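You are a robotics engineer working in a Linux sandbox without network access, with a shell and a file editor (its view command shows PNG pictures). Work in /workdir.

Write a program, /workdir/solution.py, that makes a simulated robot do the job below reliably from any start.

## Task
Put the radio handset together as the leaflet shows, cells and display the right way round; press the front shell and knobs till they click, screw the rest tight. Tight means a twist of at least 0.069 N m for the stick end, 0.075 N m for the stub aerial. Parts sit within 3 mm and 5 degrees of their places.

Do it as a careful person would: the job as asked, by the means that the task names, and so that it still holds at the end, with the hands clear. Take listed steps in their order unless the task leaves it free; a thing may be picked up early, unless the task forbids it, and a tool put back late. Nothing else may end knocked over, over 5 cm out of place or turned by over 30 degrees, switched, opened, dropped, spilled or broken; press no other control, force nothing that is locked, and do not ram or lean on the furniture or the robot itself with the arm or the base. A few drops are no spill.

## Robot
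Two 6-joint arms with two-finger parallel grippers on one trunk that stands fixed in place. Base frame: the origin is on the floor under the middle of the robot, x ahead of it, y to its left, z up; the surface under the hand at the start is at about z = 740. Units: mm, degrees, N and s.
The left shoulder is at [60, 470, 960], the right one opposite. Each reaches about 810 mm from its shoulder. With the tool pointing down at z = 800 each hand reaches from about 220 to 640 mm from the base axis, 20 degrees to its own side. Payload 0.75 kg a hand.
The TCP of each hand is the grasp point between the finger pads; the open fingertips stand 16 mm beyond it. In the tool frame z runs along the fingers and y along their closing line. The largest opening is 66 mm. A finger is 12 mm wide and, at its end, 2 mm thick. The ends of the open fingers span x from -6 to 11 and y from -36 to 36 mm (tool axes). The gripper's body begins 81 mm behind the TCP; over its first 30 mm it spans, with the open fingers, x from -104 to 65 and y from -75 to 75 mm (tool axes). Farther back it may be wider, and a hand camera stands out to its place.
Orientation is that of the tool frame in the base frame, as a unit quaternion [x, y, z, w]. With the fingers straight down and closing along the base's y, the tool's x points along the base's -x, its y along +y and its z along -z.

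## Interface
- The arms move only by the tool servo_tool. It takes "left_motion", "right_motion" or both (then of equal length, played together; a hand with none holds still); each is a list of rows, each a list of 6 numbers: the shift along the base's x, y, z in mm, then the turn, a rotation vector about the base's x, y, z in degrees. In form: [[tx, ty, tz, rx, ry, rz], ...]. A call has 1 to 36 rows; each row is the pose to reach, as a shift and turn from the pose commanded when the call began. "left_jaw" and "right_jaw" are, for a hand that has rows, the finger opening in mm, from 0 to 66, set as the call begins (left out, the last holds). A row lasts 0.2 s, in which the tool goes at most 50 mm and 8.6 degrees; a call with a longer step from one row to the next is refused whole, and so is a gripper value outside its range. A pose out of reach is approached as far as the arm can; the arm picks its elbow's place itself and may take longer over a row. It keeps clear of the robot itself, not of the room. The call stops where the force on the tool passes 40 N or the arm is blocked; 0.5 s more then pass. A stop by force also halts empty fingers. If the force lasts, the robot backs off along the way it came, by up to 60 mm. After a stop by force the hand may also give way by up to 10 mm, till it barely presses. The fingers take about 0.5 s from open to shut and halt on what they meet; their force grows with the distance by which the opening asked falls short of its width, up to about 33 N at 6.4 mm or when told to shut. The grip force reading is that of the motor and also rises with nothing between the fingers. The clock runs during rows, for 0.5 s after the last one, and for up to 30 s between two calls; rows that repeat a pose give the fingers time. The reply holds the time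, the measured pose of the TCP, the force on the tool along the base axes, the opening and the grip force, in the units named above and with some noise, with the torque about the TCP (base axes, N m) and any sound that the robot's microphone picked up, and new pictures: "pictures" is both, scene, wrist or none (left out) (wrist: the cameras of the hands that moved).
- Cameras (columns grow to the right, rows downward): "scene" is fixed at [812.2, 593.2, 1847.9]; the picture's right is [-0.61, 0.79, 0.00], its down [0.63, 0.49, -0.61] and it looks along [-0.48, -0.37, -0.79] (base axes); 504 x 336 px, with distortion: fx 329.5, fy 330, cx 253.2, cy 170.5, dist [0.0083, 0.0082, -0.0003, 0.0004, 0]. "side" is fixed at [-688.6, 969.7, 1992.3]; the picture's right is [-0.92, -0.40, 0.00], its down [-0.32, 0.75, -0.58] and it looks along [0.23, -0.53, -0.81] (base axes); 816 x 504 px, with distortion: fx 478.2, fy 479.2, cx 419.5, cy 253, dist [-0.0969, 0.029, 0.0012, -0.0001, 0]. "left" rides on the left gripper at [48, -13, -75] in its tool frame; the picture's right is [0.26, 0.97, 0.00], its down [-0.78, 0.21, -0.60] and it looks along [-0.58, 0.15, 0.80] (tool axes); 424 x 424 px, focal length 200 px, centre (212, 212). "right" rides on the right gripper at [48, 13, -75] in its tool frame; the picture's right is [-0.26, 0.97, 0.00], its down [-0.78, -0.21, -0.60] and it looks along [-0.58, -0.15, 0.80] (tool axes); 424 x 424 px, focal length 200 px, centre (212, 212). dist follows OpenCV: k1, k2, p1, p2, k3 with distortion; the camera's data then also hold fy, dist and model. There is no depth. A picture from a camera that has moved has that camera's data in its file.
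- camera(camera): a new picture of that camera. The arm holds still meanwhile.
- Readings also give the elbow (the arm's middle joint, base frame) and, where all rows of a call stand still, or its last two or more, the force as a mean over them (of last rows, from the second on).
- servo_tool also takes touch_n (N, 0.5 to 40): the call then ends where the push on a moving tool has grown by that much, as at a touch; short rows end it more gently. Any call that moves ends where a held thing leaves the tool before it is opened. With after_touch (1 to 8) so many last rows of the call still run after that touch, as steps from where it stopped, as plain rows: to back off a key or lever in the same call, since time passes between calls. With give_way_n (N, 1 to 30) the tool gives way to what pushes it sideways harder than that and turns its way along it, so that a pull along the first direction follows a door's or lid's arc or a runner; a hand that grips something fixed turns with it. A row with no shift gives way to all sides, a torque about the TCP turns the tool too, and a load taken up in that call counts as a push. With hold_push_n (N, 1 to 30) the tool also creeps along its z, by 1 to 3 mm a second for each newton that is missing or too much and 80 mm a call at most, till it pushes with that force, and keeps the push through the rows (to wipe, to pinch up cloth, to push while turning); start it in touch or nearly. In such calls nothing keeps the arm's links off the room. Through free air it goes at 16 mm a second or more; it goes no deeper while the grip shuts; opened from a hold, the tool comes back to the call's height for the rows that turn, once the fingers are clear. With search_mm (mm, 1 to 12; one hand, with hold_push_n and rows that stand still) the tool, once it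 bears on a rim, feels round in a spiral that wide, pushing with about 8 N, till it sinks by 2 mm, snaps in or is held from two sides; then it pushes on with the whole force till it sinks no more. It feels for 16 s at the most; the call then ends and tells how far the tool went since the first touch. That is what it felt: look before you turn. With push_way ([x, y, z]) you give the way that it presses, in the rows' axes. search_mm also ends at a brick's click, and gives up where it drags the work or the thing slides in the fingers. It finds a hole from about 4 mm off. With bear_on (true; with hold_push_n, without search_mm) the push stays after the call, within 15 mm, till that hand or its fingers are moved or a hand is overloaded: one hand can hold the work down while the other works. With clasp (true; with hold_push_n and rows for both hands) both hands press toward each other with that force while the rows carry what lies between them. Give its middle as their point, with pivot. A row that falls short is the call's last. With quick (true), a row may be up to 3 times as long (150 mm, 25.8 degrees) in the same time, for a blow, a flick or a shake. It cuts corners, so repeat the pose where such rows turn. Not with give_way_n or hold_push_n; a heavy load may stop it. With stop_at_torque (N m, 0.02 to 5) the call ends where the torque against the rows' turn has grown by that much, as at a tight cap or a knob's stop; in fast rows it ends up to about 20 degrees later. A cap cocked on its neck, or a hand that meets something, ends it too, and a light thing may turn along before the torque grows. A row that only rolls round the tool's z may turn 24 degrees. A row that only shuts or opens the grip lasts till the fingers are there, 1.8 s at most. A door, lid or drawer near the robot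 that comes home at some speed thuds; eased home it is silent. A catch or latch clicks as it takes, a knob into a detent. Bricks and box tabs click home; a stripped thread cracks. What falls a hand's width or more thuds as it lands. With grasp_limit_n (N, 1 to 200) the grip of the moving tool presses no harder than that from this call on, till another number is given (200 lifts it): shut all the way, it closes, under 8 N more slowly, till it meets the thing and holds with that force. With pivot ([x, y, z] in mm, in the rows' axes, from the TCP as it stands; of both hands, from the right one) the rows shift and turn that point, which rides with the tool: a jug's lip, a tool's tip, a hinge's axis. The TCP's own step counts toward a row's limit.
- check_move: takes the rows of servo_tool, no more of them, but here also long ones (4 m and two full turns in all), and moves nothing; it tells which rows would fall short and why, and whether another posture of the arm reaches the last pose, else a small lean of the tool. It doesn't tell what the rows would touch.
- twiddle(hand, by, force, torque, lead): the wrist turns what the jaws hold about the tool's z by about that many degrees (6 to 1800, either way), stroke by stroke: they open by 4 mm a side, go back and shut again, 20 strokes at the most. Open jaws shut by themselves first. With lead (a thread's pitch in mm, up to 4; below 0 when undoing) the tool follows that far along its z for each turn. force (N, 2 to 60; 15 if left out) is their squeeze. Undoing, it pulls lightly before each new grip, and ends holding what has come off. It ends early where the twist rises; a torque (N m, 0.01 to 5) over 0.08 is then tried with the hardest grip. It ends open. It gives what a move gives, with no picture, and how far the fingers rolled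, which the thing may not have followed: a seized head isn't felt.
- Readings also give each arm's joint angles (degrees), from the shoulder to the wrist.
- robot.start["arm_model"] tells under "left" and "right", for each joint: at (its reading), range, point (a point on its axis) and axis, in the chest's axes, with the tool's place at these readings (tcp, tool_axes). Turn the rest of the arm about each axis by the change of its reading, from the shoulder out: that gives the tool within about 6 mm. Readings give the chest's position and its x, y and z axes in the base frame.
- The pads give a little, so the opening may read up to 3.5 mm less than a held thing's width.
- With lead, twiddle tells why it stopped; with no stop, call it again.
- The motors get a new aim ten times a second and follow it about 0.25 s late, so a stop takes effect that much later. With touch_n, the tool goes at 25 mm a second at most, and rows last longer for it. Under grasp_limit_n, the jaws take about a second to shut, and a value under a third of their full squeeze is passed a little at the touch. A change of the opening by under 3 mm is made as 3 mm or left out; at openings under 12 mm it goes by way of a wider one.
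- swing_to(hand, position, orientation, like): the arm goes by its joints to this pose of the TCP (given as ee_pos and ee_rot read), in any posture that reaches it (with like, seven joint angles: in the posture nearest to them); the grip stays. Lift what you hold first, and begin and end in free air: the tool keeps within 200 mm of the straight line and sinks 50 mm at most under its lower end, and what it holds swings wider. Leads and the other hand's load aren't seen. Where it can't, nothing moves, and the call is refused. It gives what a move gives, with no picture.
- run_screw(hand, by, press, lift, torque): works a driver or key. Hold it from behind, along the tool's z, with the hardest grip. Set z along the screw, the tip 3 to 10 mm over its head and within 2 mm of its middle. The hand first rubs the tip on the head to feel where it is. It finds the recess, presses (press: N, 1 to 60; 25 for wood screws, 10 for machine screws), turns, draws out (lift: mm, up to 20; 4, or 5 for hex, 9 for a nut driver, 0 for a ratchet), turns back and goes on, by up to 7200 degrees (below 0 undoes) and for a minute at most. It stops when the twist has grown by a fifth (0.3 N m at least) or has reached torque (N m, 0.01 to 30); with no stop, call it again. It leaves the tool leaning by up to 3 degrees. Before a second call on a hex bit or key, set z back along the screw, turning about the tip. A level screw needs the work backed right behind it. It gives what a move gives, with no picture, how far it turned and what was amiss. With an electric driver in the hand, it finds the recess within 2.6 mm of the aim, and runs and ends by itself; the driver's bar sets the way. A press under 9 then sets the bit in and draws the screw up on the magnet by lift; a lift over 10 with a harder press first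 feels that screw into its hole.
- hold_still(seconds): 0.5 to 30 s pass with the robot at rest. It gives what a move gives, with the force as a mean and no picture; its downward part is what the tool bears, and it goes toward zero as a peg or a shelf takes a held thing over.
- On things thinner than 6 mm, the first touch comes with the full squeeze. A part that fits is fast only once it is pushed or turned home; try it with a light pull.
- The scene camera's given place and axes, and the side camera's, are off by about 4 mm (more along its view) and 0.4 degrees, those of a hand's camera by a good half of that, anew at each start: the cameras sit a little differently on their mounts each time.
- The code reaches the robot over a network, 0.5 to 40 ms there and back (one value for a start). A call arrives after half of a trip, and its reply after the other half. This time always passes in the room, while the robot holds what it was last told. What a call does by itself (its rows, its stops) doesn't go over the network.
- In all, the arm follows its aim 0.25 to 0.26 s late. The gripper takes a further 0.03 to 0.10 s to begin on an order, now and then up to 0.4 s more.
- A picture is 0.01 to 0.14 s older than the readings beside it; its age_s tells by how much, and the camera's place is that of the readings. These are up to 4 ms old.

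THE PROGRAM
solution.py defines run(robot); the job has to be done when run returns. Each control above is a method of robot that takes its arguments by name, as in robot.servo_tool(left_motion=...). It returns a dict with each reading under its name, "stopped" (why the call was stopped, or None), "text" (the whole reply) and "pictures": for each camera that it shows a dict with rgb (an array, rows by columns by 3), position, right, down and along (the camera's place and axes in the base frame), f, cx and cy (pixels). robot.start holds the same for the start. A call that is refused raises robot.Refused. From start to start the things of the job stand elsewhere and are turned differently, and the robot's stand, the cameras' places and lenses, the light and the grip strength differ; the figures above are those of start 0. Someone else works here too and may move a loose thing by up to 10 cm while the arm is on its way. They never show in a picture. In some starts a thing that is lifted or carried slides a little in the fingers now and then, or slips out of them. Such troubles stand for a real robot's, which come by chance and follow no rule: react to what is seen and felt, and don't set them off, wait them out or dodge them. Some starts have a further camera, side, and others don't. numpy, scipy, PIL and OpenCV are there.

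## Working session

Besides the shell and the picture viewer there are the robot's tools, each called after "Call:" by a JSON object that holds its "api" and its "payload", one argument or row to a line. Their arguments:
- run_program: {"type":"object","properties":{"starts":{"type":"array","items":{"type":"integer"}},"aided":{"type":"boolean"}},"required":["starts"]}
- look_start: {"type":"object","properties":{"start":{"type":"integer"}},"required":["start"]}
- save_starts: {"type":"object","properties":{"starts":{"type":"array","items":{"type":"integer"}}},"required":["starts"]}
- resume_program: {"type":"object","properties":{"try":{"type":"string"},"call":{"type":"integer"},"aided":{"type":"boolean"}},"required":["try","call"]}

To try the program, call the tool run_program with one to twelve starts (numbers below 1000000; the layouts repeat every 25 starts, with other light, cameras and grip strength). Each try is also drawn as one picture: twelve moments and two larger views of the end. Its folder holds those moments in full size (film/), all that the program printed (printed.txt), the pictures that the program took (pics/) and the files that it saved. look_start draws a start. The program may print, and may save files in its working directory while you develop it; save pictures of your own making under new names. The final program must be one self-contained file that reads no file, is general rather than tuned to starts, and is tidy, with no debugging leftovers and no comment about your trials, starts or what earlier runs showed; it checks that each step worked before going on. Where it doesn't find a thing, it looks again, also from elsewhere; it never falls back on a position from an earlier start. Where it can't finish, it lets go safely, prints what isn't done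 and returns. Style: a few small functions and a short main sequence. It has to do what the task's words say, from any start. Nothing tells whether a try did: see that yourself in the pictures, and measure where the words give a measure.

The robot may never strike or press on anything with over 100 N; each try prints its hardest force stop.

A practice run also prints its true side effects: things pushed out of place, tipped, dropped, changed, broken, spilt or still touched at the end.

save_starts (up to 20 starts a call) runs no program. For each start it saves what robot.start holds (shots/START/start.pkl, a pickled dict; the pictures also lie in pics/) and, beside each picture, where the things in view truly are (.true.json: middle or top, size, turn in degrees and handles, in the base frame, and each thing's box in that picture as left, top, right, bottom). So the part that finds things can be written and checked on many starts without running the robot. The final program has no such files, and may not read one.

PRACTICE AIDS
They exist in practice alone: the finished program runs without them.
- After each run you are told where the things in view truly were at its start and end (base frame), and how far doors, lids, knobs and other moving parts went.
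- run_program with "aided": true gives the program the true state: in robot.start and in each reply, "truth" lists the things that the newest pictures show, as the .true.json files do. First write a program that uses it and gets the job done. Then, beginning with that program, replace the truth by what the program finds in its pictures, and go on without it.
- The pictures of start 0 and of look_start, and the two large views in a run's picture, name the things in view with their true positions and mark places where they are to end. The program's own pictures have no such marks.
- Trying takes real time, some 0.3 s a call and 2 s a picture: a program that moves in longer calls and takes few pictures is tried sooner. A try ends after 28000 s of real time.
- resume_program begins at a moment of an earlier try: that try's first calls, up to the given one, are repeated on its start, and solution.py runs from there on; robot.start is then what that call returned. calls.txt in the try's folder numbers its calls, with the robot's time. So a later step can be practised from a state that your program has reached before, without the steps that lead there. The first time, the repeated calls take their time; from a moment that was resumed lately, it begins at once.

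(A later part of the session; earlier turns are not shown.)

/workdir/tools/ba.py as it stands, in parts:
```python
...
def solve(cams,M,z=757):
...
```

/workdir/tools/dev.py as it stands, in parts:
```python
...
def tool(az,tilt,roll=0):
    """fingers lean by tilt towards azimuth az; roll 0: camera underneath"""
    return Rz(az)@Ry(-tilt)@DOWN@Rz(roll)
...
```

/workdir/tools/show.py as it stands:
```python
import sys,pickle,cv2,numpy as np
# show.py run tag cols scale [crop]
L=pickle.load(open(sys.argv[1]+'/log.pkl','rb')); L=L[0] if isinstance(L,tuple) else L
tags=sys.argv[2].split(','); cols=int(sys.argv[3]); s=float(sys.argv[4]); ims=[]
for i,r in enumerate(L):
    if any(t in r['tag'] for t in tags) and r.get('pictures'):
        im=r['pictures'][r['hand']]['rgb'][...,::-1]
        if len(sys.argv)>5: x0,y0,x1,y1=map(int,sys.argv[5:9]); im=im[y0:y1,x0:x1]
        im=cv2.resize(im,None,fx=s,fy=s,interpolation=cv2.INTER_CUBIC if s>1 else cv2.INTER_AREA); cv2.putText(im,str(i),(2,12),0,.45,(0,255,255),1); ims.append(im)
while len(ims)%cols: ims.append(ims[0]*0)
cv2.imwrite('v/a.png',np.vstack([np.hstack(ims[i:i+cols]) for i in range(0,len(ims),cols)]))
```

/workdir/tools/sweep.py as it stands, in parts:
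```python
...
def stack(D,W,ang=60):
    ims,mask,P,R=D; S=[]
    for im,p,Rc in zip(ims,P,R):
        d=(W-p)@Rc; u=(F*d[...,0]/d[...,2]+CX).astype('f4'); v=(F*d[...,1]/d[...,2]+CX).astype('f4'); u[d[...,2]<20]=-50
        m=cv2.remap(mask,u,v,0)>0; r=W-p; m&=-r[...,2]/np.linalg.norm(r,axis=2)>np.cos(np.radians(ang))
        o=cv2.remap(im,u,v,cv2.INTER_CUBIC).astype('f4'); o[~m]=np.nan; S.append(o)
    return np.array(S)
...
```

```bash
mkdir -p /workdir/src && cd /workdir && cat > tools/cal0.py <<'E'
import pickle,cv2,numpy as np,sys
from scipy.spatial.transform import Rotation as Rot
from scipy.optimize import least_squares
np.set_printoptions(linewidth=220,suppress=True,precision=2)
SIDE={'left':-1,'right':1}
def pose(p=(0,0,0),r=(0,0,0)):
    T=np.eye(4); T[:3,3]=p; T[:3,:3]=cv2.Rodrigues(np.radians(np.array(r,float)))[0]; return T
def forward(s,q):
    return pose((60,-470*s,960),(0,0,s*q[0]))@pose(r=(0,q[1]+11.23,0))@pose((0,0,305.84),(0,q[2]-11.23,0))@pose((0,0,300.05),(0,0,s*q[3]))@pose(r=(0,q[4],0))@pose((0,0,199.8),(0,0,s*q[5]))
def mount(s):
    T=np.eye(4); T[:3,:3]=Rot.from_euler('ZXZ',[-90+14.85*s,36.67,180],degrees=True).as_matrix(); T[:3,3]=47.7,12.65*s,-75; return T
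def joints(r,h):
    s=SIDE[h]; q=np.delete(r[h+'_joint angles'],2).astype(float); p=forward(s,q)[:3,3]
    J=np.array([(forward(s,q+d)[:3,3]-p)/.01 for d in np.eye(6)*.01]).T
    return q+J.T@np.linalg.solve(J@J.T+np.eye(3)*(.13/.03)**2,r[h+'_ee_pos']-p)
F=200.4;C=211.5
def rim(rgb):
    im=cv2.GaussianBlur(rgb.astype(np.float32),(0,0),.8)+4; g=(im[...,1]-im[...,0])/(im[...,1]+im[...,0])
    d=im[...,1]-im[...,0]
    green=((g>.04)&(im[...,1]>im[...,2])&(im[...,1]>45)).astype(np.uint8)
    green=cv2.morphologyEx(green,cv2.MORPH_OPEN,np.ones((5,5)))
    cs,_=cv2.findContours(green,cv2.RETR_LIST,cv2.CHAIN_APPROX_NONE)
    P=np.vstack([c[:,0] for c in cs if cv2.contourArea(c)>400] or [np.zeros((0,2),int)])[::3]
    P=P[(P.min(1)>6)&(P.max(1)<417)]
    if not len(P): return np.zeros((0,2))
    b=cv2.GaussianBlur(green.astype(np.float32),(0,0),2.5); n=-np.c_[cv2.Sobel(b,-1,1,0)[P[:,1],P[:,0]],cv2.Sobel(b,-1,0,1)[P[:,1],P[:,0]]]; n/=np.linalg.norm(n,axis=1)[:,None]+1e-9
    t=np.arange(-4,5.1,.5); U=(P[:,None]+n[:,None]*t[:,None]).astype(np.float32)
    c=cv2.remap(im,U,None,cv2.INTER_LINEAR); D=c[...,1]-c[...,0]; out=c[:,-2]
    ok=(out[:,0]>1.1*out[:,1])&(out[:,0]<1.55*out[:,1])&(out[:,1]>1.15*out[:,2])&(out[:,1]<1.9*out[:,2])&(out[:,0]>70)&(D[:,1]>6)
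    w=np.clip(-np.diff(D,axis=1),0,None); w=np.clip(w-.4*w.max(1,keepdims=True),0,None); o=(w*(t[1:]-.25)).sum(1)/(w.sum(1)+1e-9)
    return (P+n*o[:,None])[ok]
def load(s,run='011'):
    L=pickle.load(open(f'runs/{run}_start{s}/log.pkl','rb'))
    return [dict(h=r['hand'],s=SIDE[r['hand']],q=joints(r,r['hand']),rgb=r['pictures'][r['hand']]['rgb'],truth=r['truth']) for r in L if r['tag']=='survey']
def sag(q):
    a=np.radians(q[1]+11.23); b=np.radians(q[1]+q[2]); c=np.radians(q[3]); d=np.radians(q[4])
    hz=np.sin(b)*np.cos(d)+np.cos(b)*np.sin(d)*np.cos(c)
    return np.sin(a),np.sin(b),hz
def camera(v,x):
    q=v['q']+x[:6]
    if len(x)>12:
        a,b,h=sag(v['q']); q=q+[0,x[12]*(a+.8*b+.2*h-1.4),x[13]*(b+.3*h-1),0,x[14]*h,0]
    return forward(v['s'],q)@mount(v['s'])@pose(x[6:9],x[9:12])
def ground(T,U,z,f=F):
    d=np.c_[(U-C)/f,np.ones(len(U))]@T[:3,:3].T; k=(z-T[2,3])/d[:,2]; return T[:3,3]+d*k[:,None],k
def calib(V,size=None,n=12,yaw=.05):
    for v in V: v['U']=rim(v['rgb'])
    P=np.vstack([ground(camera(v,np.zeros(12)),v['U'],754)[0] for v in V])[:,:2]; P=P[(P[:,0]>200)&(P[:,0]<800)&(abs(P[:,1])<500)]
    c=np.percentile(P,[5,95],axis=0).mean(0)
    sig=np.r_[[1.5]*6,[1.5]*3,[.2]*3,[1]*3][:n]
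    def res(x,detail=False):
        out=[]
        for v in V:
            p,k=ground(camera(v,x[5:5+n] if v['s']>0 else x[5+n:]),v['U'],754); p=(p[:,:2]-x[:2])@pose(r=(0,0,x[2]))[:2,:2]
            out.append((abs(p)-x[3:5]/2).max(1)/abs(k)*F*(abs(k)<450))
        return out if detail else np.concatenate(out)
    x=np.r_[c,0,size or (292,640),np.zeros(2*n)]; x0=x.copy(); S=np.r_[99,99,yaw,[.01 if size else 5]*2,sig,sig]
    for sc in (30,20,12,8,5,3,2,1.2,.8,.6,.6,.6):
        r=res(x); J=np.array([(res(x+d)-r)/1e-3 for d in np.eye(len(x))*1e-3]).T; w=1/(1+(r/sc)**2)**2/sc**2/15
        H=J.T@(J*w[:,None])+np.diag(S**-2.); x=x-np.linalg.solve(H,J.T@(w*r)+(x-x0)/S**2)
    return x,res(x,True),np.sqrt(np.diag(np.linalg.inv(H)))
if __name__=='__main__':
  for s in range(100,112):
    V=load(s)
    for n in (12,15):
        x,r,sd=calib(V,n=n); r=np.concatenate(r); r=r[r!=0]
        print(s,x[:5],'R',x[5:5+n],'\n     L',x[5+n:],'med %.3f in %.2f'%(np.median(abs(r)),np.mean(abs(r)<1)),len(r))
  print(sd)
E
time python tools/cal0.py
```

```text
100 [510.53  75.12  -0.   293.77 640.05] R [ 0.74  0.11 -0.2  -3.09  0.55  3.26 -0.69 -0.07 -1.18  0.18 -0.1   0.01] 
     L [ 0.35 -0.34 -0.15 -1.88  1.35 -1.73 -0.35 -0.3  -0.49  0.04 -0.04  0.01] med 0.433 in 0.65 1529
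100 [509.4   74.54  -0.   292.77 640.01] R [ 0.71 -0.02  0.08 -3.07  0.47  3.27 -0.65 -0.14 -0.94  0.16 -0.12 -0.    0.09  0.43  0.13] 
     L [ 0.45 -0.17 -0.22 -1.97  1.49 -1.76 -0.22 -0.02 -0.53  0.01 -0.05  0.01 -0.24  0.01 -0.14] med 0.392 in 0.67 1529
101 [557.52  30.04   0.02 290.94 639.86] R [ 0.2  -0.11 -0.04 -0.12  0.74  3.2  -0.01 -1.97 -0.01  0.11 -0.09  0.  ] 
     L [-0.75  0.08 -0.13  1.89  0.94  5.11  0.1   3.01  4.74 -0.19  0.07 -0.06] med 0.161 in 0.87 2260
101 [558.85  30.07   0.01 291.69 639.93] R [ 0.16  0.03 -0.29 -0.14  0.8   3.19  0.01 -2.   -0.14  0.1  -0.09  0.   -0.1  -0.26 -0.05] 
     L [-0.8   0.43 -0.58  1.9   1.04  5.06  0.04  2.73  4.05 -0.27  0.09 -0.05 -0.38 -0.12  0.36] med 0.133 in 0.87 2264
102 [460.68  78.56  -0.03 291.03 646.58] R [ 1.57  0.09 -0.21 -5.88  0.74 -0.35  0.17  0.6  -2.33  0.08  0.02  0.01] 
     L [ 0.65  0.01  0.01 -1.94 -0.46  1.87 -0.69  0.29 -0.22  0.11 -0.07 -0.08] med 0.185 in 0.90 2108
102 [461.5   77.98  -0.03 291.71 645.98] R [ 1.52  0.18 -0.35 -5.87  0.73 -0.43 -0.05  0.47 -2.7   0.07  0.03  0.01 -0.22  0.17  0.05] 
     L [ 0.79  0.08 -0.22 -2.04 -0.43  2.01 -0.76  0.19 -0.43  0.12 -0.13 -0.12 -0.06 -0.56 -0.12] med 0.186 in 0.92 2108
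103 [456.48 -19.28  -0.02 291.33 641.69] R [-0.17  0.39 -0.72  0.56  2.2   2.61 -0.66  1.03  1.62 -0.16 -0.    0.07] 
     L [-0.62 -1.01  1.44  2.51 -1.27  1.47 -1.51  1.14 -0.4  -0.09 -0.18 -0.14] med 0.206 in 0.80 2228
103 [458.12 -19.91  -0.02 291.62 641.45] R [-0.32  0.56 -0.92  0.61  2.15  2.5  -0.82  1.17  1.38 -0.13 -0.01  0.06 -0.41  0.33  0.12] 
     L [-0.73 -1.16  1.35  2.45 -1.2   1.37 -1.68  0.86 -0.79 -0.09 -0.19 -0.14  0.64 -0.08 -0.15] med 0.211 in 0.81 2227
104 [507.71  31.58   0.   290.86 643.01] R [-0.36 -0.11  0.17  1.03  0.49 -0.21  2.47 -1.33 -0.86 -0.07  0.12  0.04] 
     L [ 0.79  0.02  0.21 -2.61  0.1  -1.02  0.17 -0.41 -1.28  0.15  0.04  0.05] med 0.175 in 0.90 2433
104 [506.1   31.33   0.   290.47 642.75] R [-0.36 -0.28  0.49  1.1   0.44 -0.22  2.51 -1.09 -0.93 -0.03  0.1   0.02  0.18  0.15  0.01] 
     L [ 0.91 -0.32  0.65 -2.65  0.03 -0.87 -0.05 -0.22 -1.24  0.19  0.01  0.03  0.52 -0.1  -0.25] med 0.154 in 0.94 2433
105 [506.44  28.28   0.02 291.71 644.28] R [ 1.11  0.51 -0.19 -3.86  0.77  3.5   0.54  0.67  0.3  -0.02  0.14  0.17] 
     L [-0.09 -0.1  -0.03  0.24  1.32  1.74 -0.12  1.75 -1.87 -0.16 -0.04 -0.07] med 0.164 in 0.92 2414
105 [505.91  28.52   0.01 291.44 643.51] R [ 1.22  0.3   0.05 -3.93  0.73  3.67  0.64  0.61  0.48 -0.01  0.21  0.22  0.34 -0.   -0.35] 
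     L [-0.08 -0.12  0.04  0.28  1.29  1.72 -0.18  1.76 -1.85 -0.15 -0.02 -0.05 -0.04  0.26  0.06] med 0.157 in 0.94 2413
106 [ 514.58 -120.19    0.03  290.95  640.28] R [ 0.41 -0.06  0.01 -1.01 -1.45 -1.77 -1.49 -0.49 -2.29  0.04 -0.02 -0.02] 
     L [-0.89  0.4  -0.74  1.89  0.31 -3.58 -1.33 -0.5  -0.51  0.05 -0.16 -0.01] med 0.141 in 0.97 2202
106 [ 512.32 -120.36    0.02  290.43  640.52] R [ 0.44 -0.43  0.5  -0.94 -1.45 -1.73 -1.46 -0.4  -1.32  0.08 -0.03 -0.03  0.33 -0.1  -0.05] 
     L [-0.84  0.3  -0.51  2.01  0.32 -3.59 -1.56 -0.36 -0.34  0.05 -0.12  0.02 -0.01 -0.16  0.22] med 0.091 in 0.97 2202
107 [459.97 -19.38   0.03 290.95 634.93] R [-0.74 -0.38  0.    3.24  0.07  1.61  1.28  0.33 -0.67  0.03  0.11  0.09] 
     L [-0.7   0.05 -0.53  2.02  1.27  0.38 -1.21  1.6   0.82 -0.08 -0.04 -0.01] med 0.177 in 0.85 2179
107 [460.38 -18.32   0.02 291.2  637.58] R [-0.81 -0.39 -0.    3.26  0.04  1.55  1.17  0.17 -0.75  0.03  0.1   0.09  0.04 -0.04  0.14] 
     L [-1.12  0.09 -0.43  2.29  1.2  -0.13 -0.23  1.35  1.18 -0.09  0.06  0.05 -0.33  0.18  0.73] med 0.147 in 0.85 2180
108 [ 460.22 -120.11   -0.    289.84  640.01] R [ 0.38 -0.45  0.32 -0.76 -0.31  1.7   1.24 -1.86 -2.5   0.04 -0.04 -0.02] 
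     L [-0.5   0.41  0.48 -0.06  1.08  0.63 -0.02 -0.09 -0.15  0.01  0.01 -0.01] med 0.183 in 0.82 1810
108 [ 460.69 -119.71   -0.    290.06  640.58] R [ 0.41 -0.4   0.21 -0.8  -0.29  1.72  1.23 -1.84 -2.64  0.04 -0.03 -0.01 -0.06 -0.18 -0.03] 
     L [-0.58  0.45  0.44 -0.05  1.1   0.58  0.02 -0.12 -0.19  0.01  0.01 -0.   -0.09 -0.05  0.05] med 0.167 in 0.82 1810
109 [562.92 -69.42   0.02 291.11 640.29] R [-0.34 -0.03 -0.39  1.34 -0.22  1.39 -1.07 -0.35  0.35  0.01 -0.01  0.04] 
     L [ 0.07  0.04 -0.31 -0.28 -0.18 -1.11  0.77  0.55 -0.9   0.17 -0.1  -0.07] med 0.133 in 0.91 2232
109 [563.7  -69.37   0.02 291.26 640.41] R [-0.35  0.1  -0.56  1.31 -0.18  1.38 -1.   -0.34  0.27  0.   -0.03  0.03 -0.15  0.16 -0.06] 
     L [ 0.02  0.19 -0.52 -0.28 -0.15 -1.15  0.7   0.56 -1.09  0.16 -0.07 -0.04 -0.11 -0.23  0.18] med 0.122 in 0.91 2233
110 [514.27 -68.53   0.   291.15 640.9 ] R [-0.6  -0.12 -0.2   1.99 -0.71  2.2  -1.13 -2.63 -2.22  0.2   0.01  0.07] 
     L [-0.91 -0.24 -0.06  1.68 -0.5   3.29  0.63 -0.31 -0.61 -0.06  0.05 -0.05] med 0.200 in 0.86 2604
110 [512.61 -68.41   0.01 291.04 639.98] R [-0.47 -0.34  0.07  1.98 -0.69  2.34 -0.95 -2.41 -1.71  0.22  0.03  0.09  0.21 -0.39 -0.23] 
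     L [-0.81 -0.4   0.24  1.71 -0.55  3.44  0.17 -0.22 -1.12 -0.03  0.05 -0.04  0.3  -0.22 -0.06] med 0.181 in 0.86 2604
111 [510.45 -69.92   0.03 291.47 640.24] R [ 0.04 -0.06  0.23  0.08 -0.74 -1.33 -1.01 -1.36 -1.66  0.11  0.16  0.11] 
     L [-0.7   0.29 -0.68  1.29  1.58  1.78  0.04  0.67 -0.07 -0.08 -0.09 -0.11] med 0.136 in 0.96 2498
111 [509.61 -70.12   0.01 291.29 640.28] R [ 0.04 -0.31  0.54  0.1  -0.79 -1.3  -1.09 -1.42 -1.2   0.12  0.17  0.12  0.23 -0.08 -0.07] 
     L [-0.74  0.32 -0.6   1.42  1.45  1.67  0.14  0.41 -0.09 -0.1  -0.03 -0.06 -0.15 -0.16  0.55] med 0.108 in 0.96 2497
[1.18 0.62 0.05 0.47 1.   0.09 0.18 0.25 0.06 0.08 0.22 0.41 0.51 0.62 0.07 0.13 0.16 0.14 0.46 0.2  0.13 0.23 0.29 0.09 0.14 0.25 0.58 0.61 0.83 0.09 0.14 0.17 0.23 0.66 0.31]
real	0m25.699s
user	0m49.923s
sys	0m0.096s
```

```bash
cd /workdir && python - <<'E'
import pickle,cv2,numpy as np
np.set_printoptions(linewidth=220,suppress=True,precision=2)
for s in range(100,112):
  L=pickle.load(open(f'runs/011_start{s}/log.pkl','rb'))
  o=''
  for h in('right','left'):
    M=[];W=[]
    for r in L:
        if r['tag']=='survey' and r['hand']==h:
            im=r['pictures'][h]['rgb'].reshape(-1,3).astype(float); R,G,B=im.T
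            m=(G>1.08*R)&(G>B)&(G>45); w=(R>1.1*G)&(R<1.5*G)&(G>1.15*B)&(G<1.9*B)&(R>110)
            if m.sum()>3000: M.append(np.median(im[m],0))
            W.append(np.median(im[w],0))
    M=np.array(M);W=np.array(W); m=np.median(M,0); w=np.median(W,0)
    o+=f' | {m/m[1]} G {M[:,1].min():.0f}-{M[:,1].max():.0f} wood/mat {w/w[1]/(m/m[1])} G {W[:,1].min():.0f}-{W[:,1].max():.0f}'
  print(s,o)
E
python tools/show.py runs/008_start23 gripper 5 0.8 && python - <<'E'
import cv2,glob,numpy as np
f=sorted(glob.glob('/workdir/runs/007_start2/pics/*left.png')); print(f)
E
```

```text
100  | [0.9 1.  0.8] G 138-193 wood/mat [1.47 1.   0.87] G 163-196 | [0.92 1.   0.79] G 132-171 wood/mat [1.41 1.   0.88] G 170-201
101  | [0.84 1.   0.87] G 137-161 wood/mat [1.48 1.   0.86] G 136-188 | [0.83 1.   0.86] G 127-165 wood/mat [1.5  1.   0.86] G 105-192
102  | [0.83 1.   0.83] G 115-166 wood/mat [1.5  1.   0.85] G 144-171 | [0.84 1.   0.83] G 124-156 wood/mat [1.49 1.   0.87] G 163-198
103  | [0.85 1.   0.83] G 109-180 wood/mat [1.47 1.   0.85] G 146-184 | [0.85 1.   0.82] G 132-173 wood/mat [1.43 1.   0.87] G 166-203
104  | [0.84 1.   0.84] G 142-162 wood/mat [1.5  1.   0.85] G 145-171 | [0.78 1.   0.87] G 128-155 wood/mat [1.49 1.   0.86] G 151-194
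105  | [0.81 1.   0.86] G 118-176 wood/mat [1.48 1.   0.85] G 152-181 | [0.81 1.   0.84] G 147-178 wood/mat [1.49 1.   0.87] G 165-210
106  | [0.79 1.   0.87] G 123-146 wood/mat [1.51 1.   0.85] G 118-173 | [0.81 1.   0.86] G 100-132 wood/mat [1.52 1.   0.86] G 137-151
107  | [0.84 1.   0.85] G 122-163 wood/mat [1.48 1.   0.86] G 164-182 | [0.86 1.   0.84] G 120-159 wood/mat [1.47 1.   0.87] G 159-186
108  | [0.84 1.   0.78] G 123-161 wood/mat [1.48 1.   0.86] G 143-169 | [0.91 1.   0.74] G 126-178 wood/mat [1.47 1.   0.87] G 156-184
109  | [0.82 1.   0.86] G 146-176 wood/mat [1.49 1.   0.84] G 96-196 | [0.85 1.   0.82] G 146-172 wood/mat [1.48 1.   0.86] G 127-196
110  | [0.86 1.   0.81] G 153-185 wood/mat [1.46 1.   0.87] G 146-187 | [0.84 1.   0.83] G 145-184 wood/mat [1.47 1.   0.86] G 152-202
111  | [0.76 1.   0.89] G 137-170 wood/mat [1.53 1.   0.87] G 126-190 | [0.82 1.   0.87] G 133-164 wood/mat [1.5  1.   0.85] G 157-187
['/workdir/runs/007_start2/pics/000_left.png', '/workdir/runs/007_start2/pics/002_left.png', '/workdir/runs/007_start2/pics/003_left.png', '/workdir/runs/007_start2/pics/004_left.png', '/workdir/runs/007_start2/pics/006_left.png', '/workdir/runs/007_start2/pics/007_left.png', '/workdir/runs/007_start2/pics/008_left.png', '/workdir/runs/007_start2/pics/049_left.png', '/workdir/runs/007_start2/pics/052_left.png']
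```

View /workdir/v/a.png

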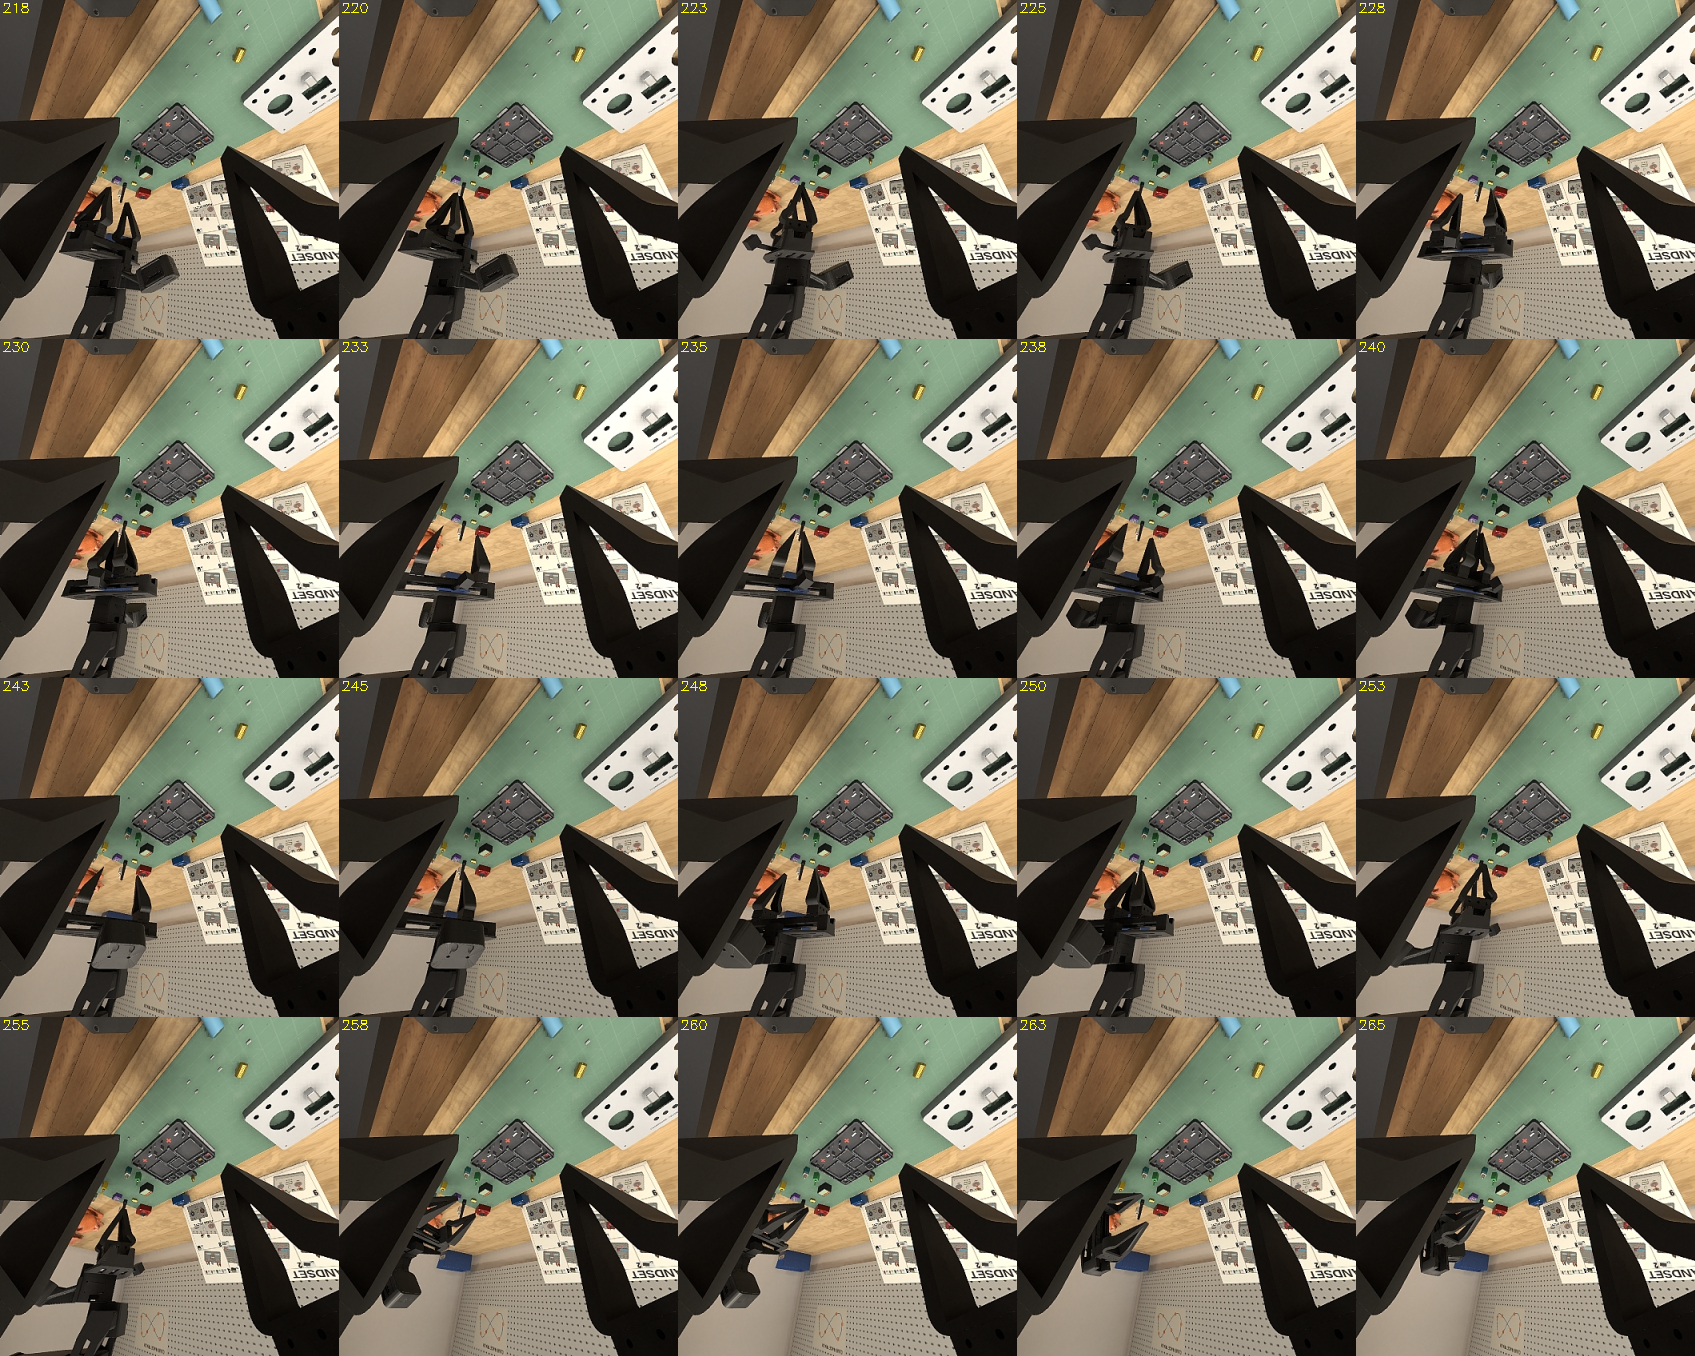

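```bash
cd /workdir && cat > src/a_geometry.py <<'E'
"""Assembles the radio handset with two soft arms and their hand cameras.

Lengths are in mm, angles in degrees, and a pose is a 4 x 4 matrix in the base frame.
"""
import itertools

import cv2
import numpy as np
from scipy.spatial import ConvexHull
from scipy.spatial.transform import Rotation

TABLE_TOP, MAT_TOP = 740.0, 754.0
X, Y, Z = np.eye(3)


# ---------------------------------------------------------------- geometry

def pose(position=(0, 0, 0), turn=(0, 0, 0)):
    """A pose from a position and a rotation vector; either may be a stack."""
    position, turn = np.broadcast_arrays(np.asarray(position, float), np.asarray(turn, float))
    out = np.zeros(turn.shape[:-1] + (4, 4))
    rotations = Rotation.from_rotvec(np.radians(turn.reshape(-1, 3))).as_matrix()
    out[..., :3, :3] = rotations.reshape(turn.shape[:-1] + (3, 3))
    out[..., :3, 3], out[..., 3, 3] = position, 1
    return out


def about(axis, angle):
    return pose(turn=np.multiply.outer(angle, axis))


def apply(frame, points):
    return points @ np.swapaxes(frame[..., :3, :3], -1, -2) + frame[..., None, :3, 3]


def nudged(frame, step):
    """The frame shifted along the base axes and turned about its own origin."""
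    step = np.asarray(step, float)
    out = pose(turn=step[..., 3:]) @ frame
    out[..., :3, 3] = frame[..., :3, 3] + step[..., :3]
    return out


def shifted(frame, shift):
    return pose(shift) @ frame


def step_between(start, end):
    """The inverse of nudged."""
    turn = end[..., :3, :3] @ np.swapaxes(start[..., :3, :3], -1, -2)
    vector = np.degrees(Rotation.from_matrix(turn.reshape(-1, 3, 3)).as_rotvec())
    return np.concatenate([end[..., :3, 3] - start[..., :3, 3], vector.reshape(turn.shape[:-1])], -1)


def norm(vectors):
    return np.linalg.norm(vectors, axis=-1)


def unit(vectors):
    return vectors / (norm(vectors)[..., None] + 1e-12)


def dot(a, b):
    return np.einsum('...i,...i->...', a, b)


inv = np.linalg.inv


def box(colour, size, heights, at=(0, 0)):
    corners = itertools.product((-size[0] / 2, size[0] / 2), (-size[1] / 2, size[1] / 2), heights)
    return colour, np.array(list(corners)) + (*at, 0)


def rod(colour, width, heights, at=(0, 0), sides=16):
    """An upright cylinder, or a cone where width is given for each height."""
    angles = np.arange(sides) * 2 * np.pi / sides
    radii = np.broadcast_to(width, len(heights)) / (1 + np.cos(np.pi / sides))
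    return colour, np.array([(at[0] + r * np.cos(a), at[1] + r * np.sin(a), z)
                             for r, z in zip(radii, heights) for a in angles])


class Shape:
    """Convex solids, each with a colour, and points along their edges."""

    def __init__(self, solids, spacing=2.0):
        self.solids, self.spacing = solids, spacing
        self.corners = np.vstack([corners for _, corners in solids])
        self.radius = norm(self.corners).max()
        planes, samples = [], []
        for colour, corners in solids:
            hull = ConvexHull(corners)
            planes.append(np.unique(hull.equations.round(4), axis=0))
            for face, neighbours in enumerate(hull.neighbors):
                for k, other in enumerate(neighbours):
                    normals = hull.equations[[face, other], :3]
                    if other > face and dot(*normals) < 0.9999:
                        a, b = corners[np.delete(hull.simplices[face], k)]
                        count = max(1, round(norm(b - a) / spacing))
                        samples += [(a + (b - a) * (i + 0.5) / count, (b - a) / count, normals,
                                     corners.mean(0), colour) for i in range(count)]
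        self.points, self.tangents, self.normals, self.middles, self.colours = map(np.array, zip(*samples))
        self.sharp = dot(self.normals[:, 0], self.normals[:, 1]) < 0.8
        self.first_plane = np.cumsum([0] + [len(p) for p in planes[:-1]])
        self.planes = np.vstack(planes).T.astype(np.float32)

    def heights(self, points):
        return points.astype(np.float32) @ self.planes[:3] + self.planes[3]

    def distance(self, points):
        """How far each point lies outside the shape; never more than the true distance."""
        return np.maximum.reduceat(self.heights(points), self.first_plane, -1).min(-1)

    def hides(self, eye, points, margin=-0.25):
        """Whether the shape, grown by the margin, stands between the eye and each point."""
        start, end = self.heights(eye) - margin, self.heights(points) - margin
        with np.errstate(all='ignore'):
            crossing = start / (start - end)
        enters = np.maximum.reduceat(np.where(start > 0, np.where(end > 0, 2, crossing), 0), self.first_plane, -1)
        leaves = np.minimum.reduceat(np.where(end > 0, crossing, 1), self.first_plane, -1)
        return (enters < leaves).any(-1)


# ---------------------------------------------------------------- kinematics

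UPPER_ARM, UPPER_ARM_BEND, FOREARM, HAND = 305.84, 11.23, 300.05, 199.8


def shoulder(side):
    """side is 1 for the right arm and -1 for the left."""
    return np.array([60.0, -470.0 * side, 960.0])


def forward(side, joints):
    waist, lift, elbow, twist, wrist, roll = np.moveaxis(joints, -1, 0)
    links = [(Z * side, waist, 0), (Y, lift + UPPER_ARM_BEND, UPPER_ARM), (Y, elbow - UPPER_ARM_BEND, FOREARM),
             (Z * side, twist, 0), (Y, wrist, HAND), (Z * side, roll, 0)]
    frame = pose(shoulder(side))
    for axis, angle, length in links:
        frame = frame @ about(axis, angle)
        frame[..., :3, 3] += frame[..., :3, 2] * length
    return frame


def inverse(side, tool):
    """Joint angles for a tool pose; out of reach, the elbow comes out straight."""
    reach = tool[..., :3, 3] - tool[..., :3, 2] * HAND - shoulder(side)
    span = norm(reach)

    def corner(near, far):
        return np.degrees(np.arccos(np.clip((near ** 2 + span ** 2 - far ** 2) / (2 * near * span), -1, 1)))

    waist = np.degrees(np.arctan2(reach[..., 1], reach[..., 0]))
    slope = np.degrees(np.arccos(reach[..., 2] / span))
    lift, forearm = slope - corner(UPPER_ARM, FOREARM) - UPPER_ARM_BEND, slope + corner(FOREARM, UPPER_ARM)
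    rest = about(Y, -forearm) @ about(Z, -waist) @ tool
    twist, roll = np.arctan2(rest[..., 1, 2], rest[..., 0, 2]), np.arctan2(rest[..., 2, 1], -rest[..., 2, 0])
    wrist = np.degrees(np.arccos(np.clip(rest[..., 2, 2], -1, 1)))
    return np.stack([side * waist, lift, forearm - lift, side * np.degrees(twist), wrist, side * np.degrees(roll)], -1)


def jacobian(side, joints):
    return step_between(forward(side, joints), forward(side, joints + np.eye(6) * 0.01)).T / 0.01


def camera_mount(side):
    mount = pose((47.7, 12.65 * side, -75))
    return mount @ about(Z, -90 + 14.85 * side) @ about(X, 36.67) @ about(Z, 180)


E
cat > src/c_vision.py <<'E'
# ---------------------------------------------------------------- pictures

FOCAL, CENTRE, PICTURE = 200.4, 211.5, 424
MAT_COLOUR = np.array([0.84, 1.0, 0.84])


def tones(rgb):
    """Brightness and two colour differences, on a logarithmic scale."""
    logs = np.log(np.asarray(rgb, np.float32) + 20)
    return logs @ np.array([[1 / 3, 1, 0], [1 / 3, -1, 1], [1 / 3, 0, -1]], np.float32)


def likeness(colours, tone):
    """How well each tone fits its colour, from 0 to 1."""
    low, high = COLOUR_RANGES[colours, :, 0], COLOUR_RANGES[colours, :, 1]
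    beyond = np.maximum(0, np.maximum(low - tone, tone - high)) / np.float32((0.2, 0.05, 0.05))
    return np.exp(-0.5 * dot(beyond, beyond))


class View:
    """A hand-camera picture with the arm's state at the time."""

    def __init__(self, arm, rgb):
        self.arm, self.joints, self.opening, self.rgb = arm, arm.joints, arm.opening, rgb
        self.develop()

    def develop(self):
        """Takes over the arm's newest calibration."""
        self.tones = tones(cv2.GaussianBlur(self.rgb.astype(np.float32), (0, 0), 0.7) * self.arm.white_balance)
        self.tool = self.arm.true_pose(self.joints)
        self.camera = self.tool @ self.arm.mount

    def pixels(self, points):
        local = (points - self.camera[:3, 3]) @ self.camera[:3, :3]
        depth = np.maximum(local[..., 2], 1e-3)
        return local[..., :2] / depth[..., None] * FOCAL + CENTRE, depth

    def sample(self, pixels):
        flat = np.resize(pixels.astype(np.float32), (pixels.size // 2048 + 1, 1024, 2))
        values = cv2.remap(self.tones, flat, None, cv2.INTER_LINEAR, borderMode=cv2.BORDER_REPLICATE)
        return values.reshape(-1, 3)[:pixels.size // 2].reshape(pixels.shape[:-1] + (3,))

    def shows(self, points, others=(), margin=1.0):
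        """Whether each point is in the picture, not behind a finger or one of the other (shape, pose)."""
        pixels, _ = self.pixels(points)
        seen = (abs(pixels - CENTRE) < CENTRE - 4).all(-1)
        for shape, frame, grown in [(FINGER, f, margin) for f in finger_poses(self.tool, self.opening)] + \
                [(shape, frame, -0.25) for shape, frame in others]:
            back = inv(frame)
            seen[seen] = ~shape.hides(apply(back, self.camera[None, :3, 3]), apply(back, points[seen]), grown)
        return seen


def outline(view, shape, frames, others):
    """The edge points that the view should show of the shape in each of the frames."""
    eyes = apply(inv(frames), view.camera[None, :3, 3])
    facing = dot(shape.normals, (eyes - shape.points)[:, :, None]) > 0
    border = facing[..., 0] != facing[..., 1]
    which, index = np.nonzero(border | facing[..., 0] & shape.sharp)
    if len(frames) <= 8:
        free = ~shape.hides(eyes[which, 0], shape.points[index])
        which, index = which[free], index[free]
    world = [dot(frames[which, :3, :3], v[index, None]) for v in (shape.points, shape.tangents, shape.middles)]
    lever, tangent, middle = world
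    origin = frames[which, :3, 3]
    seen = view.shows(origin + lever, others)
    return [v[seen] for v in (which, index, border[which, index], origin, lever, tangent, middle)]


def match(view, shape, frames, reach, others=()):
    """Compares the shape's edges with the picture's, up to reach pixels away.

    For each frame, gives the normal equations of the nudge that lays them on one another, and a score.
    """
    which, index, border, origin, lever, tangent, middle = outline(view, shape, frames, others)
    pixel, depth = view.pixels(origin + lever)
    along = view.pixels(origin + lever + tangent)[0] - pixel
    across = unit(along[:, ::-1] * (1, -1))
    across *= np.sign(dot(across, pixel - view.pixels(origin + middle)[0]) + 1e-9)[:, None]
    offsets = np.arange(-round(reach) - 3, round(reach) + 4)
    profile = view.sample(pixel[:, None] + across[:, None] * offsets[:, None])
    contrast = norm((profile[:, 2:] - profile[:, :-2]) * np.float32((1, 1.5, 1.2)))
    before, peak, after = contrast[:, 1:-3], contrast[:, 2:-2], contrast[:, 3:-1]
    found = offsets[3:-3] + np.clip(0.5 * (after - before) / np.maximum(2 * peak - before - after, 1e-6), -1, 1)
    alike = likeness(shape.colours[index, None], profile)
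    inside, outside = np.maximum(alike[:, 1:-5], alike[:, :-6]), np.minimum(alike[:, 5:-1], alike[:, 6:])
    merit = (peak >= np.maximum(before, after)) * peak ** 2 / (peak ** 2 + 0.07 ** 2)
    merit *= np.where(border[:, None], inside * (1 - 0.6 * outside), np.maximum(inside, outside))
    merit *= np.exp(-2 * (found / reach) ** 2)
    best = np.arange(len(index)), merit.argmax(1)
    merit, found, length = merit[best], found[best], norm(along)
    normal = np.c_[across * FOCAL, -dot(across, pixel - CENTRE)] / depth[:, None] @ view.camera[:3, :3].T
    rows = np.c_[normal, np.radians(np.cross(lever, normal)), found]
    weighted = rows * np.sqrt(merit * np.minimum(length, 3) / 3)[:, None]
    ends = np.searchsorted(which, np.arange(len(frames) + 1))
    sums = np.array([weighted[a:b].T @ weighted[a:b] for a, b in zip(ends, ends[1:])])
    extent = np.where(border, 1, 0.5) * length
    score = np.stack([np.bincount(which, extent * v, len(frames)) for v in (merit, 1)], -1)
    return sums[:, :6, :6], sums[:, :6, 6], score


def fit(views, shape, frames, slack, reaches, others=()):
    """Refines the frames in all views. slack is how far they may stray: six spreads, or an information matrix."""
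    start, prior = frames, np.diag(np.power(slack, -2.0)) if np.ndim(slack) == 1 else slack
    for reach in reaches:
        information, pull, score = map(sum, zip(*(match(view, shape, frames, reach, others) for view in views)))
        trust = min(1, (2 / reach) ** 2)
        pull = pull * trust + dot(prior, step_between(frames, start)[:, None])
        frames = nudged(frames, np.linalg.solve(information * trust + prior, pull[..., None])[..., 0])
    return frames, score, information


E
cat > src/b_models.py <<'E'
# ---------------------------------------------------------------- models

COLOURS = dict(any=((0, 9), (-9, 9), (-9, 9)),
               mat=((4.2, 5.4), (-0.24, -0.08), (0.08, 0.22)))
COLOUR_RANGES = np.array(list(COLOURS.values()), np.float32)
ANY, GREEN_MAT = range(len(COLOURS))

FINGER = Shape([(ANY, np.array([(x, y, z) for xs, ys, z in [((-2.5, 9.5), (0, 2), 16), ((-28, 28), (0, 24), -50),
                                                             ((-28, 28), (0, 24), -81)] for x in xs for y in ys]))], 3)


def finger_poses(tool, opening):
    return [tool @ np.diag([1, sign, 1, 1]) @ pose((0, opening / 2, 0)) for sign in (1, -1)]


MAT = Shape([box(GREEN_MAT, (290, 640), (-0.05, 0))], 8)
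E
cat > tools/lib.py <<'E'
import os; os.environ['OPENBLAS_NUM_THREADS']='1'
import glob,pickle,sys,time
exec(compile(''.join(open(f).read() for f in sorted(glob.glob('/workdir/src/*.py'))),'/workdir/v/all.py','exec'))
open('/workdir/v/all.py','w').write(''.join(open(f).read() for f in sorted(glob.glob('/workdir/src/*.py'))))
np.set_printoptions(linewidth=220,suppress=True,precision=2)
def draw(view,items,scale=3,roi=None,others=()):
    """items: (shape,frame[,colour])"""
    im=view.rgb[...,::-1]; x0,y0,x1,y1=roi if roi is not None else (0,0,424,424)
    M=np.array([[scale,0,(-x0+.5)*scale-.5],[0,scale,(-y0+.5)*scale-.5]])
    im=cv2.warpAffine(np.ascontiguousarray(im),M,(int((x1-x0)*scale),int((y1-y0)*scale)),flags=cv2.INTER_CUBIC)
    for it in items:
        which,index,border,origin,lever,tangent,middle=outline(view,it[0],it[1][None],others) if it[0] is not FINGER else fo(view,it[1])
        for u in view.pixels(origin+lever)[0]@M[:,:2].T+M[:,2]:
            if abs(u).max()<1e4: cv2.circle(im,tuple((u*16).astype(int)),10,it[2] if len(it)>2 else (255,255,0),-1,cv2.LINE_AA,4)
    return im
def fo(view,f):
    p=apply(f,FINGER.points); return 0,0,0,p,p*0,0,0
def roi_of(view,p,r):
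    u,d=view.pixels(np.array(p,float)); return (u[0]-r,u[1]-r,u[0]+r,u[1]+r)
def sheet(ims,cols,name='v/a.png'):
    H=max(i.shape[0] for i in ims);W=max(i.shape[1] for i in ims)
    ims=[cv2.copyMakeBorder(i,0,H-i.shape[0],0,W-i.shape[1],0) for i in ims]
    while len(ims)%cols: ims.append(ims[0]*0)
    cv2.imwrite('/workdir/'+name,np.vstack([np.hstack(ims[i:i+cols]) for i in range(0,len(ims),cols)]))
def label(im,t): cv2.putText(im,str(t),(2,12),0,.45,(0,255,255),1); return im
E
```

```text
(no output)
```

```bash
cd /workdir && cat > src/d_calibration.py <<'E'
# ---------------------------------------------------------------- calibration

def balance_white(arm, views):
    pixels = np.vstack([view.rgb[::4, ::4].reshape(-1, 3) for view in views if view.arm is arm]).astype(float)
    red, green, blue = pixels.T
    mat = np.median(pixels[(green > 1.04 * red) & (green > blue) & (green > 60)], 0)
    arm.white_balance = np.float32(MAT_COLOUR * mat[1] / mat)


def find_mat(views):
    """Where a rectangle of the mat's size covers the most green."""
    grid = np.dstack(np.meshgrid(np.arange(200, 850, 5), np.arange(-600, 600, 5), MAT_TOP, indexing='ij'))[..., :3]
    votes = np.zeros(grid.shape[:2], np.float32)
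    for view in views:
        tone = view.sample(view.pixels(grid)[0])
        votes += view.shows(grid) * (likeness(GREEN_MAT, tone) - likeness(WOOD, tone))
    covered = cv2.boxFilter(np.sign(votes.round()), -1, (128, 58), borderType=cv2.BORDER_CONSTANT)
    return pose(grid.reshape(-1, 3)[covered.argmax()])


def calibrate(arms, views, mat):
    """Fits each arm's joint offsets and camera mount to the views, and gives the mat's pose."""
    spreads = np.r_[np.tile(np.r_[1, 0.5, 0.5, 3, 1.5, 3, [1.5] * 3, [0.2] * 3], 2), 99, 99, 0.01, 0.01, 0.01, 0.1]
    wobble = np.diag([0.3] * 3 + [0.06] * 3) ** 2
    first, probes = mat, np.eye(18) * 0.01
    for reach in (70, 50, 35, 24, 16, 10, 6, 4, 3, 2, 2, 2):
        state = np.r_[arms[0].errors, arms[1].errors, step_between(first, mat)]
        information, pull = np.diag(spreads ** -2.0), -state / spreads ** 2
        for view in views:
            errors, columns = view.arm.errors + probes[:, :12], np.r_[12 * arms.index(view.arm) + np.arange(12), 24:30]
            cameras = forward(view.arm.side, view.joints + errors[:, :6]) @ view.arm.mounted(errors[:, 6:])
            slopes = step_between(mat, view.camera @ inv(cameras) @ nudged(mat, probes[:, 12:])) / 0.01
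            seen, wanted, _ = match(view, MAT if reach > 3 else BENCH, mat[None], reach)
            seen, wanted = (v[0] * min(1, (2 / reach) ** 2) for v in (seen, wanted))
            weight = slopes @ inv(np.eye(6) + seen @ wobble)
            information[np.ix_(columns, columns)] += weight @ seen @ slopes.T
            pull[columns] += weight @ wanted
        change = np.linalg.solve(information, pull)
        mat = nudged(mat, change[24:])
        for arm, step in zip(arms, change[:24].reshape(2, 12)):
            arm.errors = arm.errors + step
        for view in views:
            view.develop()
    return mat


E
python - <<'E'
s=open('/workdir/src/b_models.py').read()
s=s.replace("(0.08, 0.22)))","(0.08, 0.22)),\n               wood=((4.4, 5.5), (0.12, 0.26), (0.2, 0.36)))").replace("ANY, GREEN_MAT =","ANY, GREEN_MAT, WOOD =")
s+="BENCH = MAT\n\n\n"
open('/workdir/src/b_models.py','w').write(s)
E
cat > src/e_arm.py <<'E'
# ---------------------------------------------------------------- arms

class Arm:
    def __init__(self, robot, name):
        self.robot, self.name, self.side = robot, name, 1 if name == 'right' else -1
        self.errors, self.white_balance = np.zeros(12), np.ones(3, np.float32)
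        self.read(robot.start)

    def read(self, reply):
        """Takes over a reply's readings; the tool's position refines the rounded joint angles."""
        joints = np.delete(reply[self.name + '_joint angles'], 2).astype(float)
        slopes = jacobian(self.side, joints)[:3]
        miss = reply[self.name + '_ee_pos'] - forward(self.side, joints)[:3, 3]
        self.joints = joints + slopes.T @ np.linalg.solve(slopes @ slopes.T + 20 * np.eye(3), miss)
        self.opening = reply[self.name + '_gripper_width']
        self.reply = reply

    def true_pose(self, joints):
        return forward(self.side, joints + self.errors[:6])

    def mounted(self, error):
        return nudged(camera_mount(self.side), error)

    @property
    def mount(self):
        return self.mounted(self.errors[6:])


E
cat >> tools/lib.py <<'E'
class Stub:
    def __init__(s,start): s.start=start
def load(path,tags=None):
    L=pickle.load(open('/workdir/runs/'+path+'/log.pkl','rb')); T=None
    if isinstance(L,tuple): L,T=L
    first=[r for r in L if 'left_ee_pos' in r][0]
    arms=[Arm(Stub(first),h) for h in('right','left')]; V=[]
    for i,r in enumerate(L):
        if r.get('pictures') and 'hand' in r and 'left_ee_pos' in r and r['hand'] in r['pictures']:
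            a=arms[r['hand']=='left']; a.read(r); v=View(a,r['pictures'][r['hand']]['rgb']); v.tag=r.get('tag',''); v.i=i; v.truth=r.get('truth'); V.append(v)
    if T is None:
        T=[]
        for r in L:
            for t in r.get('truth') or []:
                if 'centre' in t and not any(u['name']==t['name'] and norm(np.subtract(u['centre'],t['centre']))<5 for u in T): T.append(t)
    return arms,V,T
def setup(arms,V):
    S=[v for v in V if v.tag=='survey']
    for a in arms: balance_white(a,S)
    for v in S: v.develop()
    m0=find_mat(S); mat=calibrate(arms,S,m0)
    for v in V: v.develop()
    return mat
E
cat > tools/t1.py <<'E'
from lib import *
for s in range(100,112):
    arms,V,T=load(f'011_start{s}'); t=time.time(); mat=setup(arms,V)
    sc=sum(match(v,MAT,mat[None],1.5)[2][0] for v in V)
    print(s,step_between(np.eye(4),mat)[[0,1,5]],arms[0].errors,arms[1].errors,'%.2f %.1fs'%(sc[0]/sc[1],time.time()-t))
E
python tools/t1.py
```

```text
100 [505.49  80.47   0.04] [ 1.52  0.48 -0.15 -3.28  0.37  4.06  0.74  0.53 -3.38 -0.14  0.24  0.01] [ 0.97  0.15 -0.32 -2.51  1.8  -1.84  0.47 -0.18 -1.76  0.04 -0.09  0.01] 0.57 1.1s
101 [557.47  29.84   0.07] [ 0.19 -0.03 -0.11 -0.2   0.78  3.26  0.9   0.36  0.7   0.05  0.21  0.01] [-0.64 -0.15  0.03  1.81  0.91  5.37 -5.87  1.49  3.91  0.01 -0.16 -0.02] 0.73 1.1s
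102 [458.57  77.8   -0.23] [ 1.95  0.34 -0.14 -5.94  0.63  0.17  1.45  0.87 -4.9  -0.22  0.05 -0.01] [ 1.15  0.03 -0.03 -1.97 -0.54  2.08 -0.86 -0.32 -0.74  0.36  0.18 -0.  ] 0.60 1.1s
103 [459.75 -23.7   -0.46] [-0.65  0.19 -0.49  0.57  2.14  2.66 -2.88 -1.21  1.58  0.04 -0.06  0.02] [-0.16 -0.16  0.03  2.18 -1.19  1.54  0.03 -2.   -2.73  0.3  -0.18  0.02] 0.67 1.1s
104 [508.29  30.44  -0.1 ] [-0.39  0.06  0.09  1.07  0.42 -0.11  0.96  3.45 -1.04 -0.06 -0.06 -0.05] [ 1.04  0.45 -0.22 -2.76  0.03 -0.87  1.55 -0.7  -2.49  0.08  0.14  0.01] 0.71 1.1s
105 [505.45  28.95   0.06] [ 1.44  0.79 -0.37 -4.    0.7   3.93 -0.79  1.17 -1.81 -0.31 -0.03 -0.  ] [ 0.03  0.01 -0.02  0.26  1.27  1.87 -0.94  0.05 -3.35  0.12 -0.1  -0.01] 0.75 1.1s
106 [ 512.45 -117.98    0.27] [ 0.68 -0.05  0.04 -1.   -1.44 -1.73  1.67 -0.72 -1.62  0.06  0.05  0.01] [-1.02  0.08 -0.13  2.1   0.32 -3.59 -0.18 -1.78 -0.08  0.06 -0.    0.04] 0.71 1.2s
107 [459.   -16.64   0.29] [-0.68 -0.33 -0.13  3.2   0.2   1.51 -0.67  1.37 -0.34 -0.01  0.02 -0.02] [-1.24 -0.36  0.27  2.2   1.3   0.24 -3.38 -0.95  0.77 -0.33 -0.03  0.03] 0.69 1.2s
108 [ 455.38 -115.72    0.5 ] [ 0.99 -0.4   0.49 -0.69 -0.4   1.85  3.04  2.59 -2.61  0.07  0.09 -0.02] [-0.68  0.51 -0.3  -0.05  3.43  1.2  -0.29 -0.06 -1.18 -0.04  0.06 -0.  ] 0.72 1.1s
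109 [562.03 -69.24   0.02] [-0.33 -0.07 -0.31  1.37 -0.2   1.39 -0.3  -1.49  0.56 -0.05  0.05  0.03] [ 0.08 -0.01 -0.15 -0.28 -0.22 -1.12  0.09  1.06 -1.28  0.23  0.13 -0.01] 0.71 1.2s
110 [512.57 -68.31   0.09] [-0.5  -0.21 -0.04  1.99 -0.7   2.26  2.87 -0.15 -0.1  -0.07  0.23  0.02] [-0.82  0.08  0.02  1.77 -0.61  3.61  1.81 -0.9  -3.17 -0.07 -0.05 -0.01] 0.71 1.2s
111 [508.12 -68.18   0.23] [ 0.26 -0.08  0.33  0.08 -0.73 -1.3   1.46 -0.58 -0.26 -0.25  0.07  0.01] [-0.76  0.02 -0.1   1.43  1.55  1.94 -1.37 -0.05 -0.44  0.07 -0.06 -0.  ] 0.79 1.1s
```

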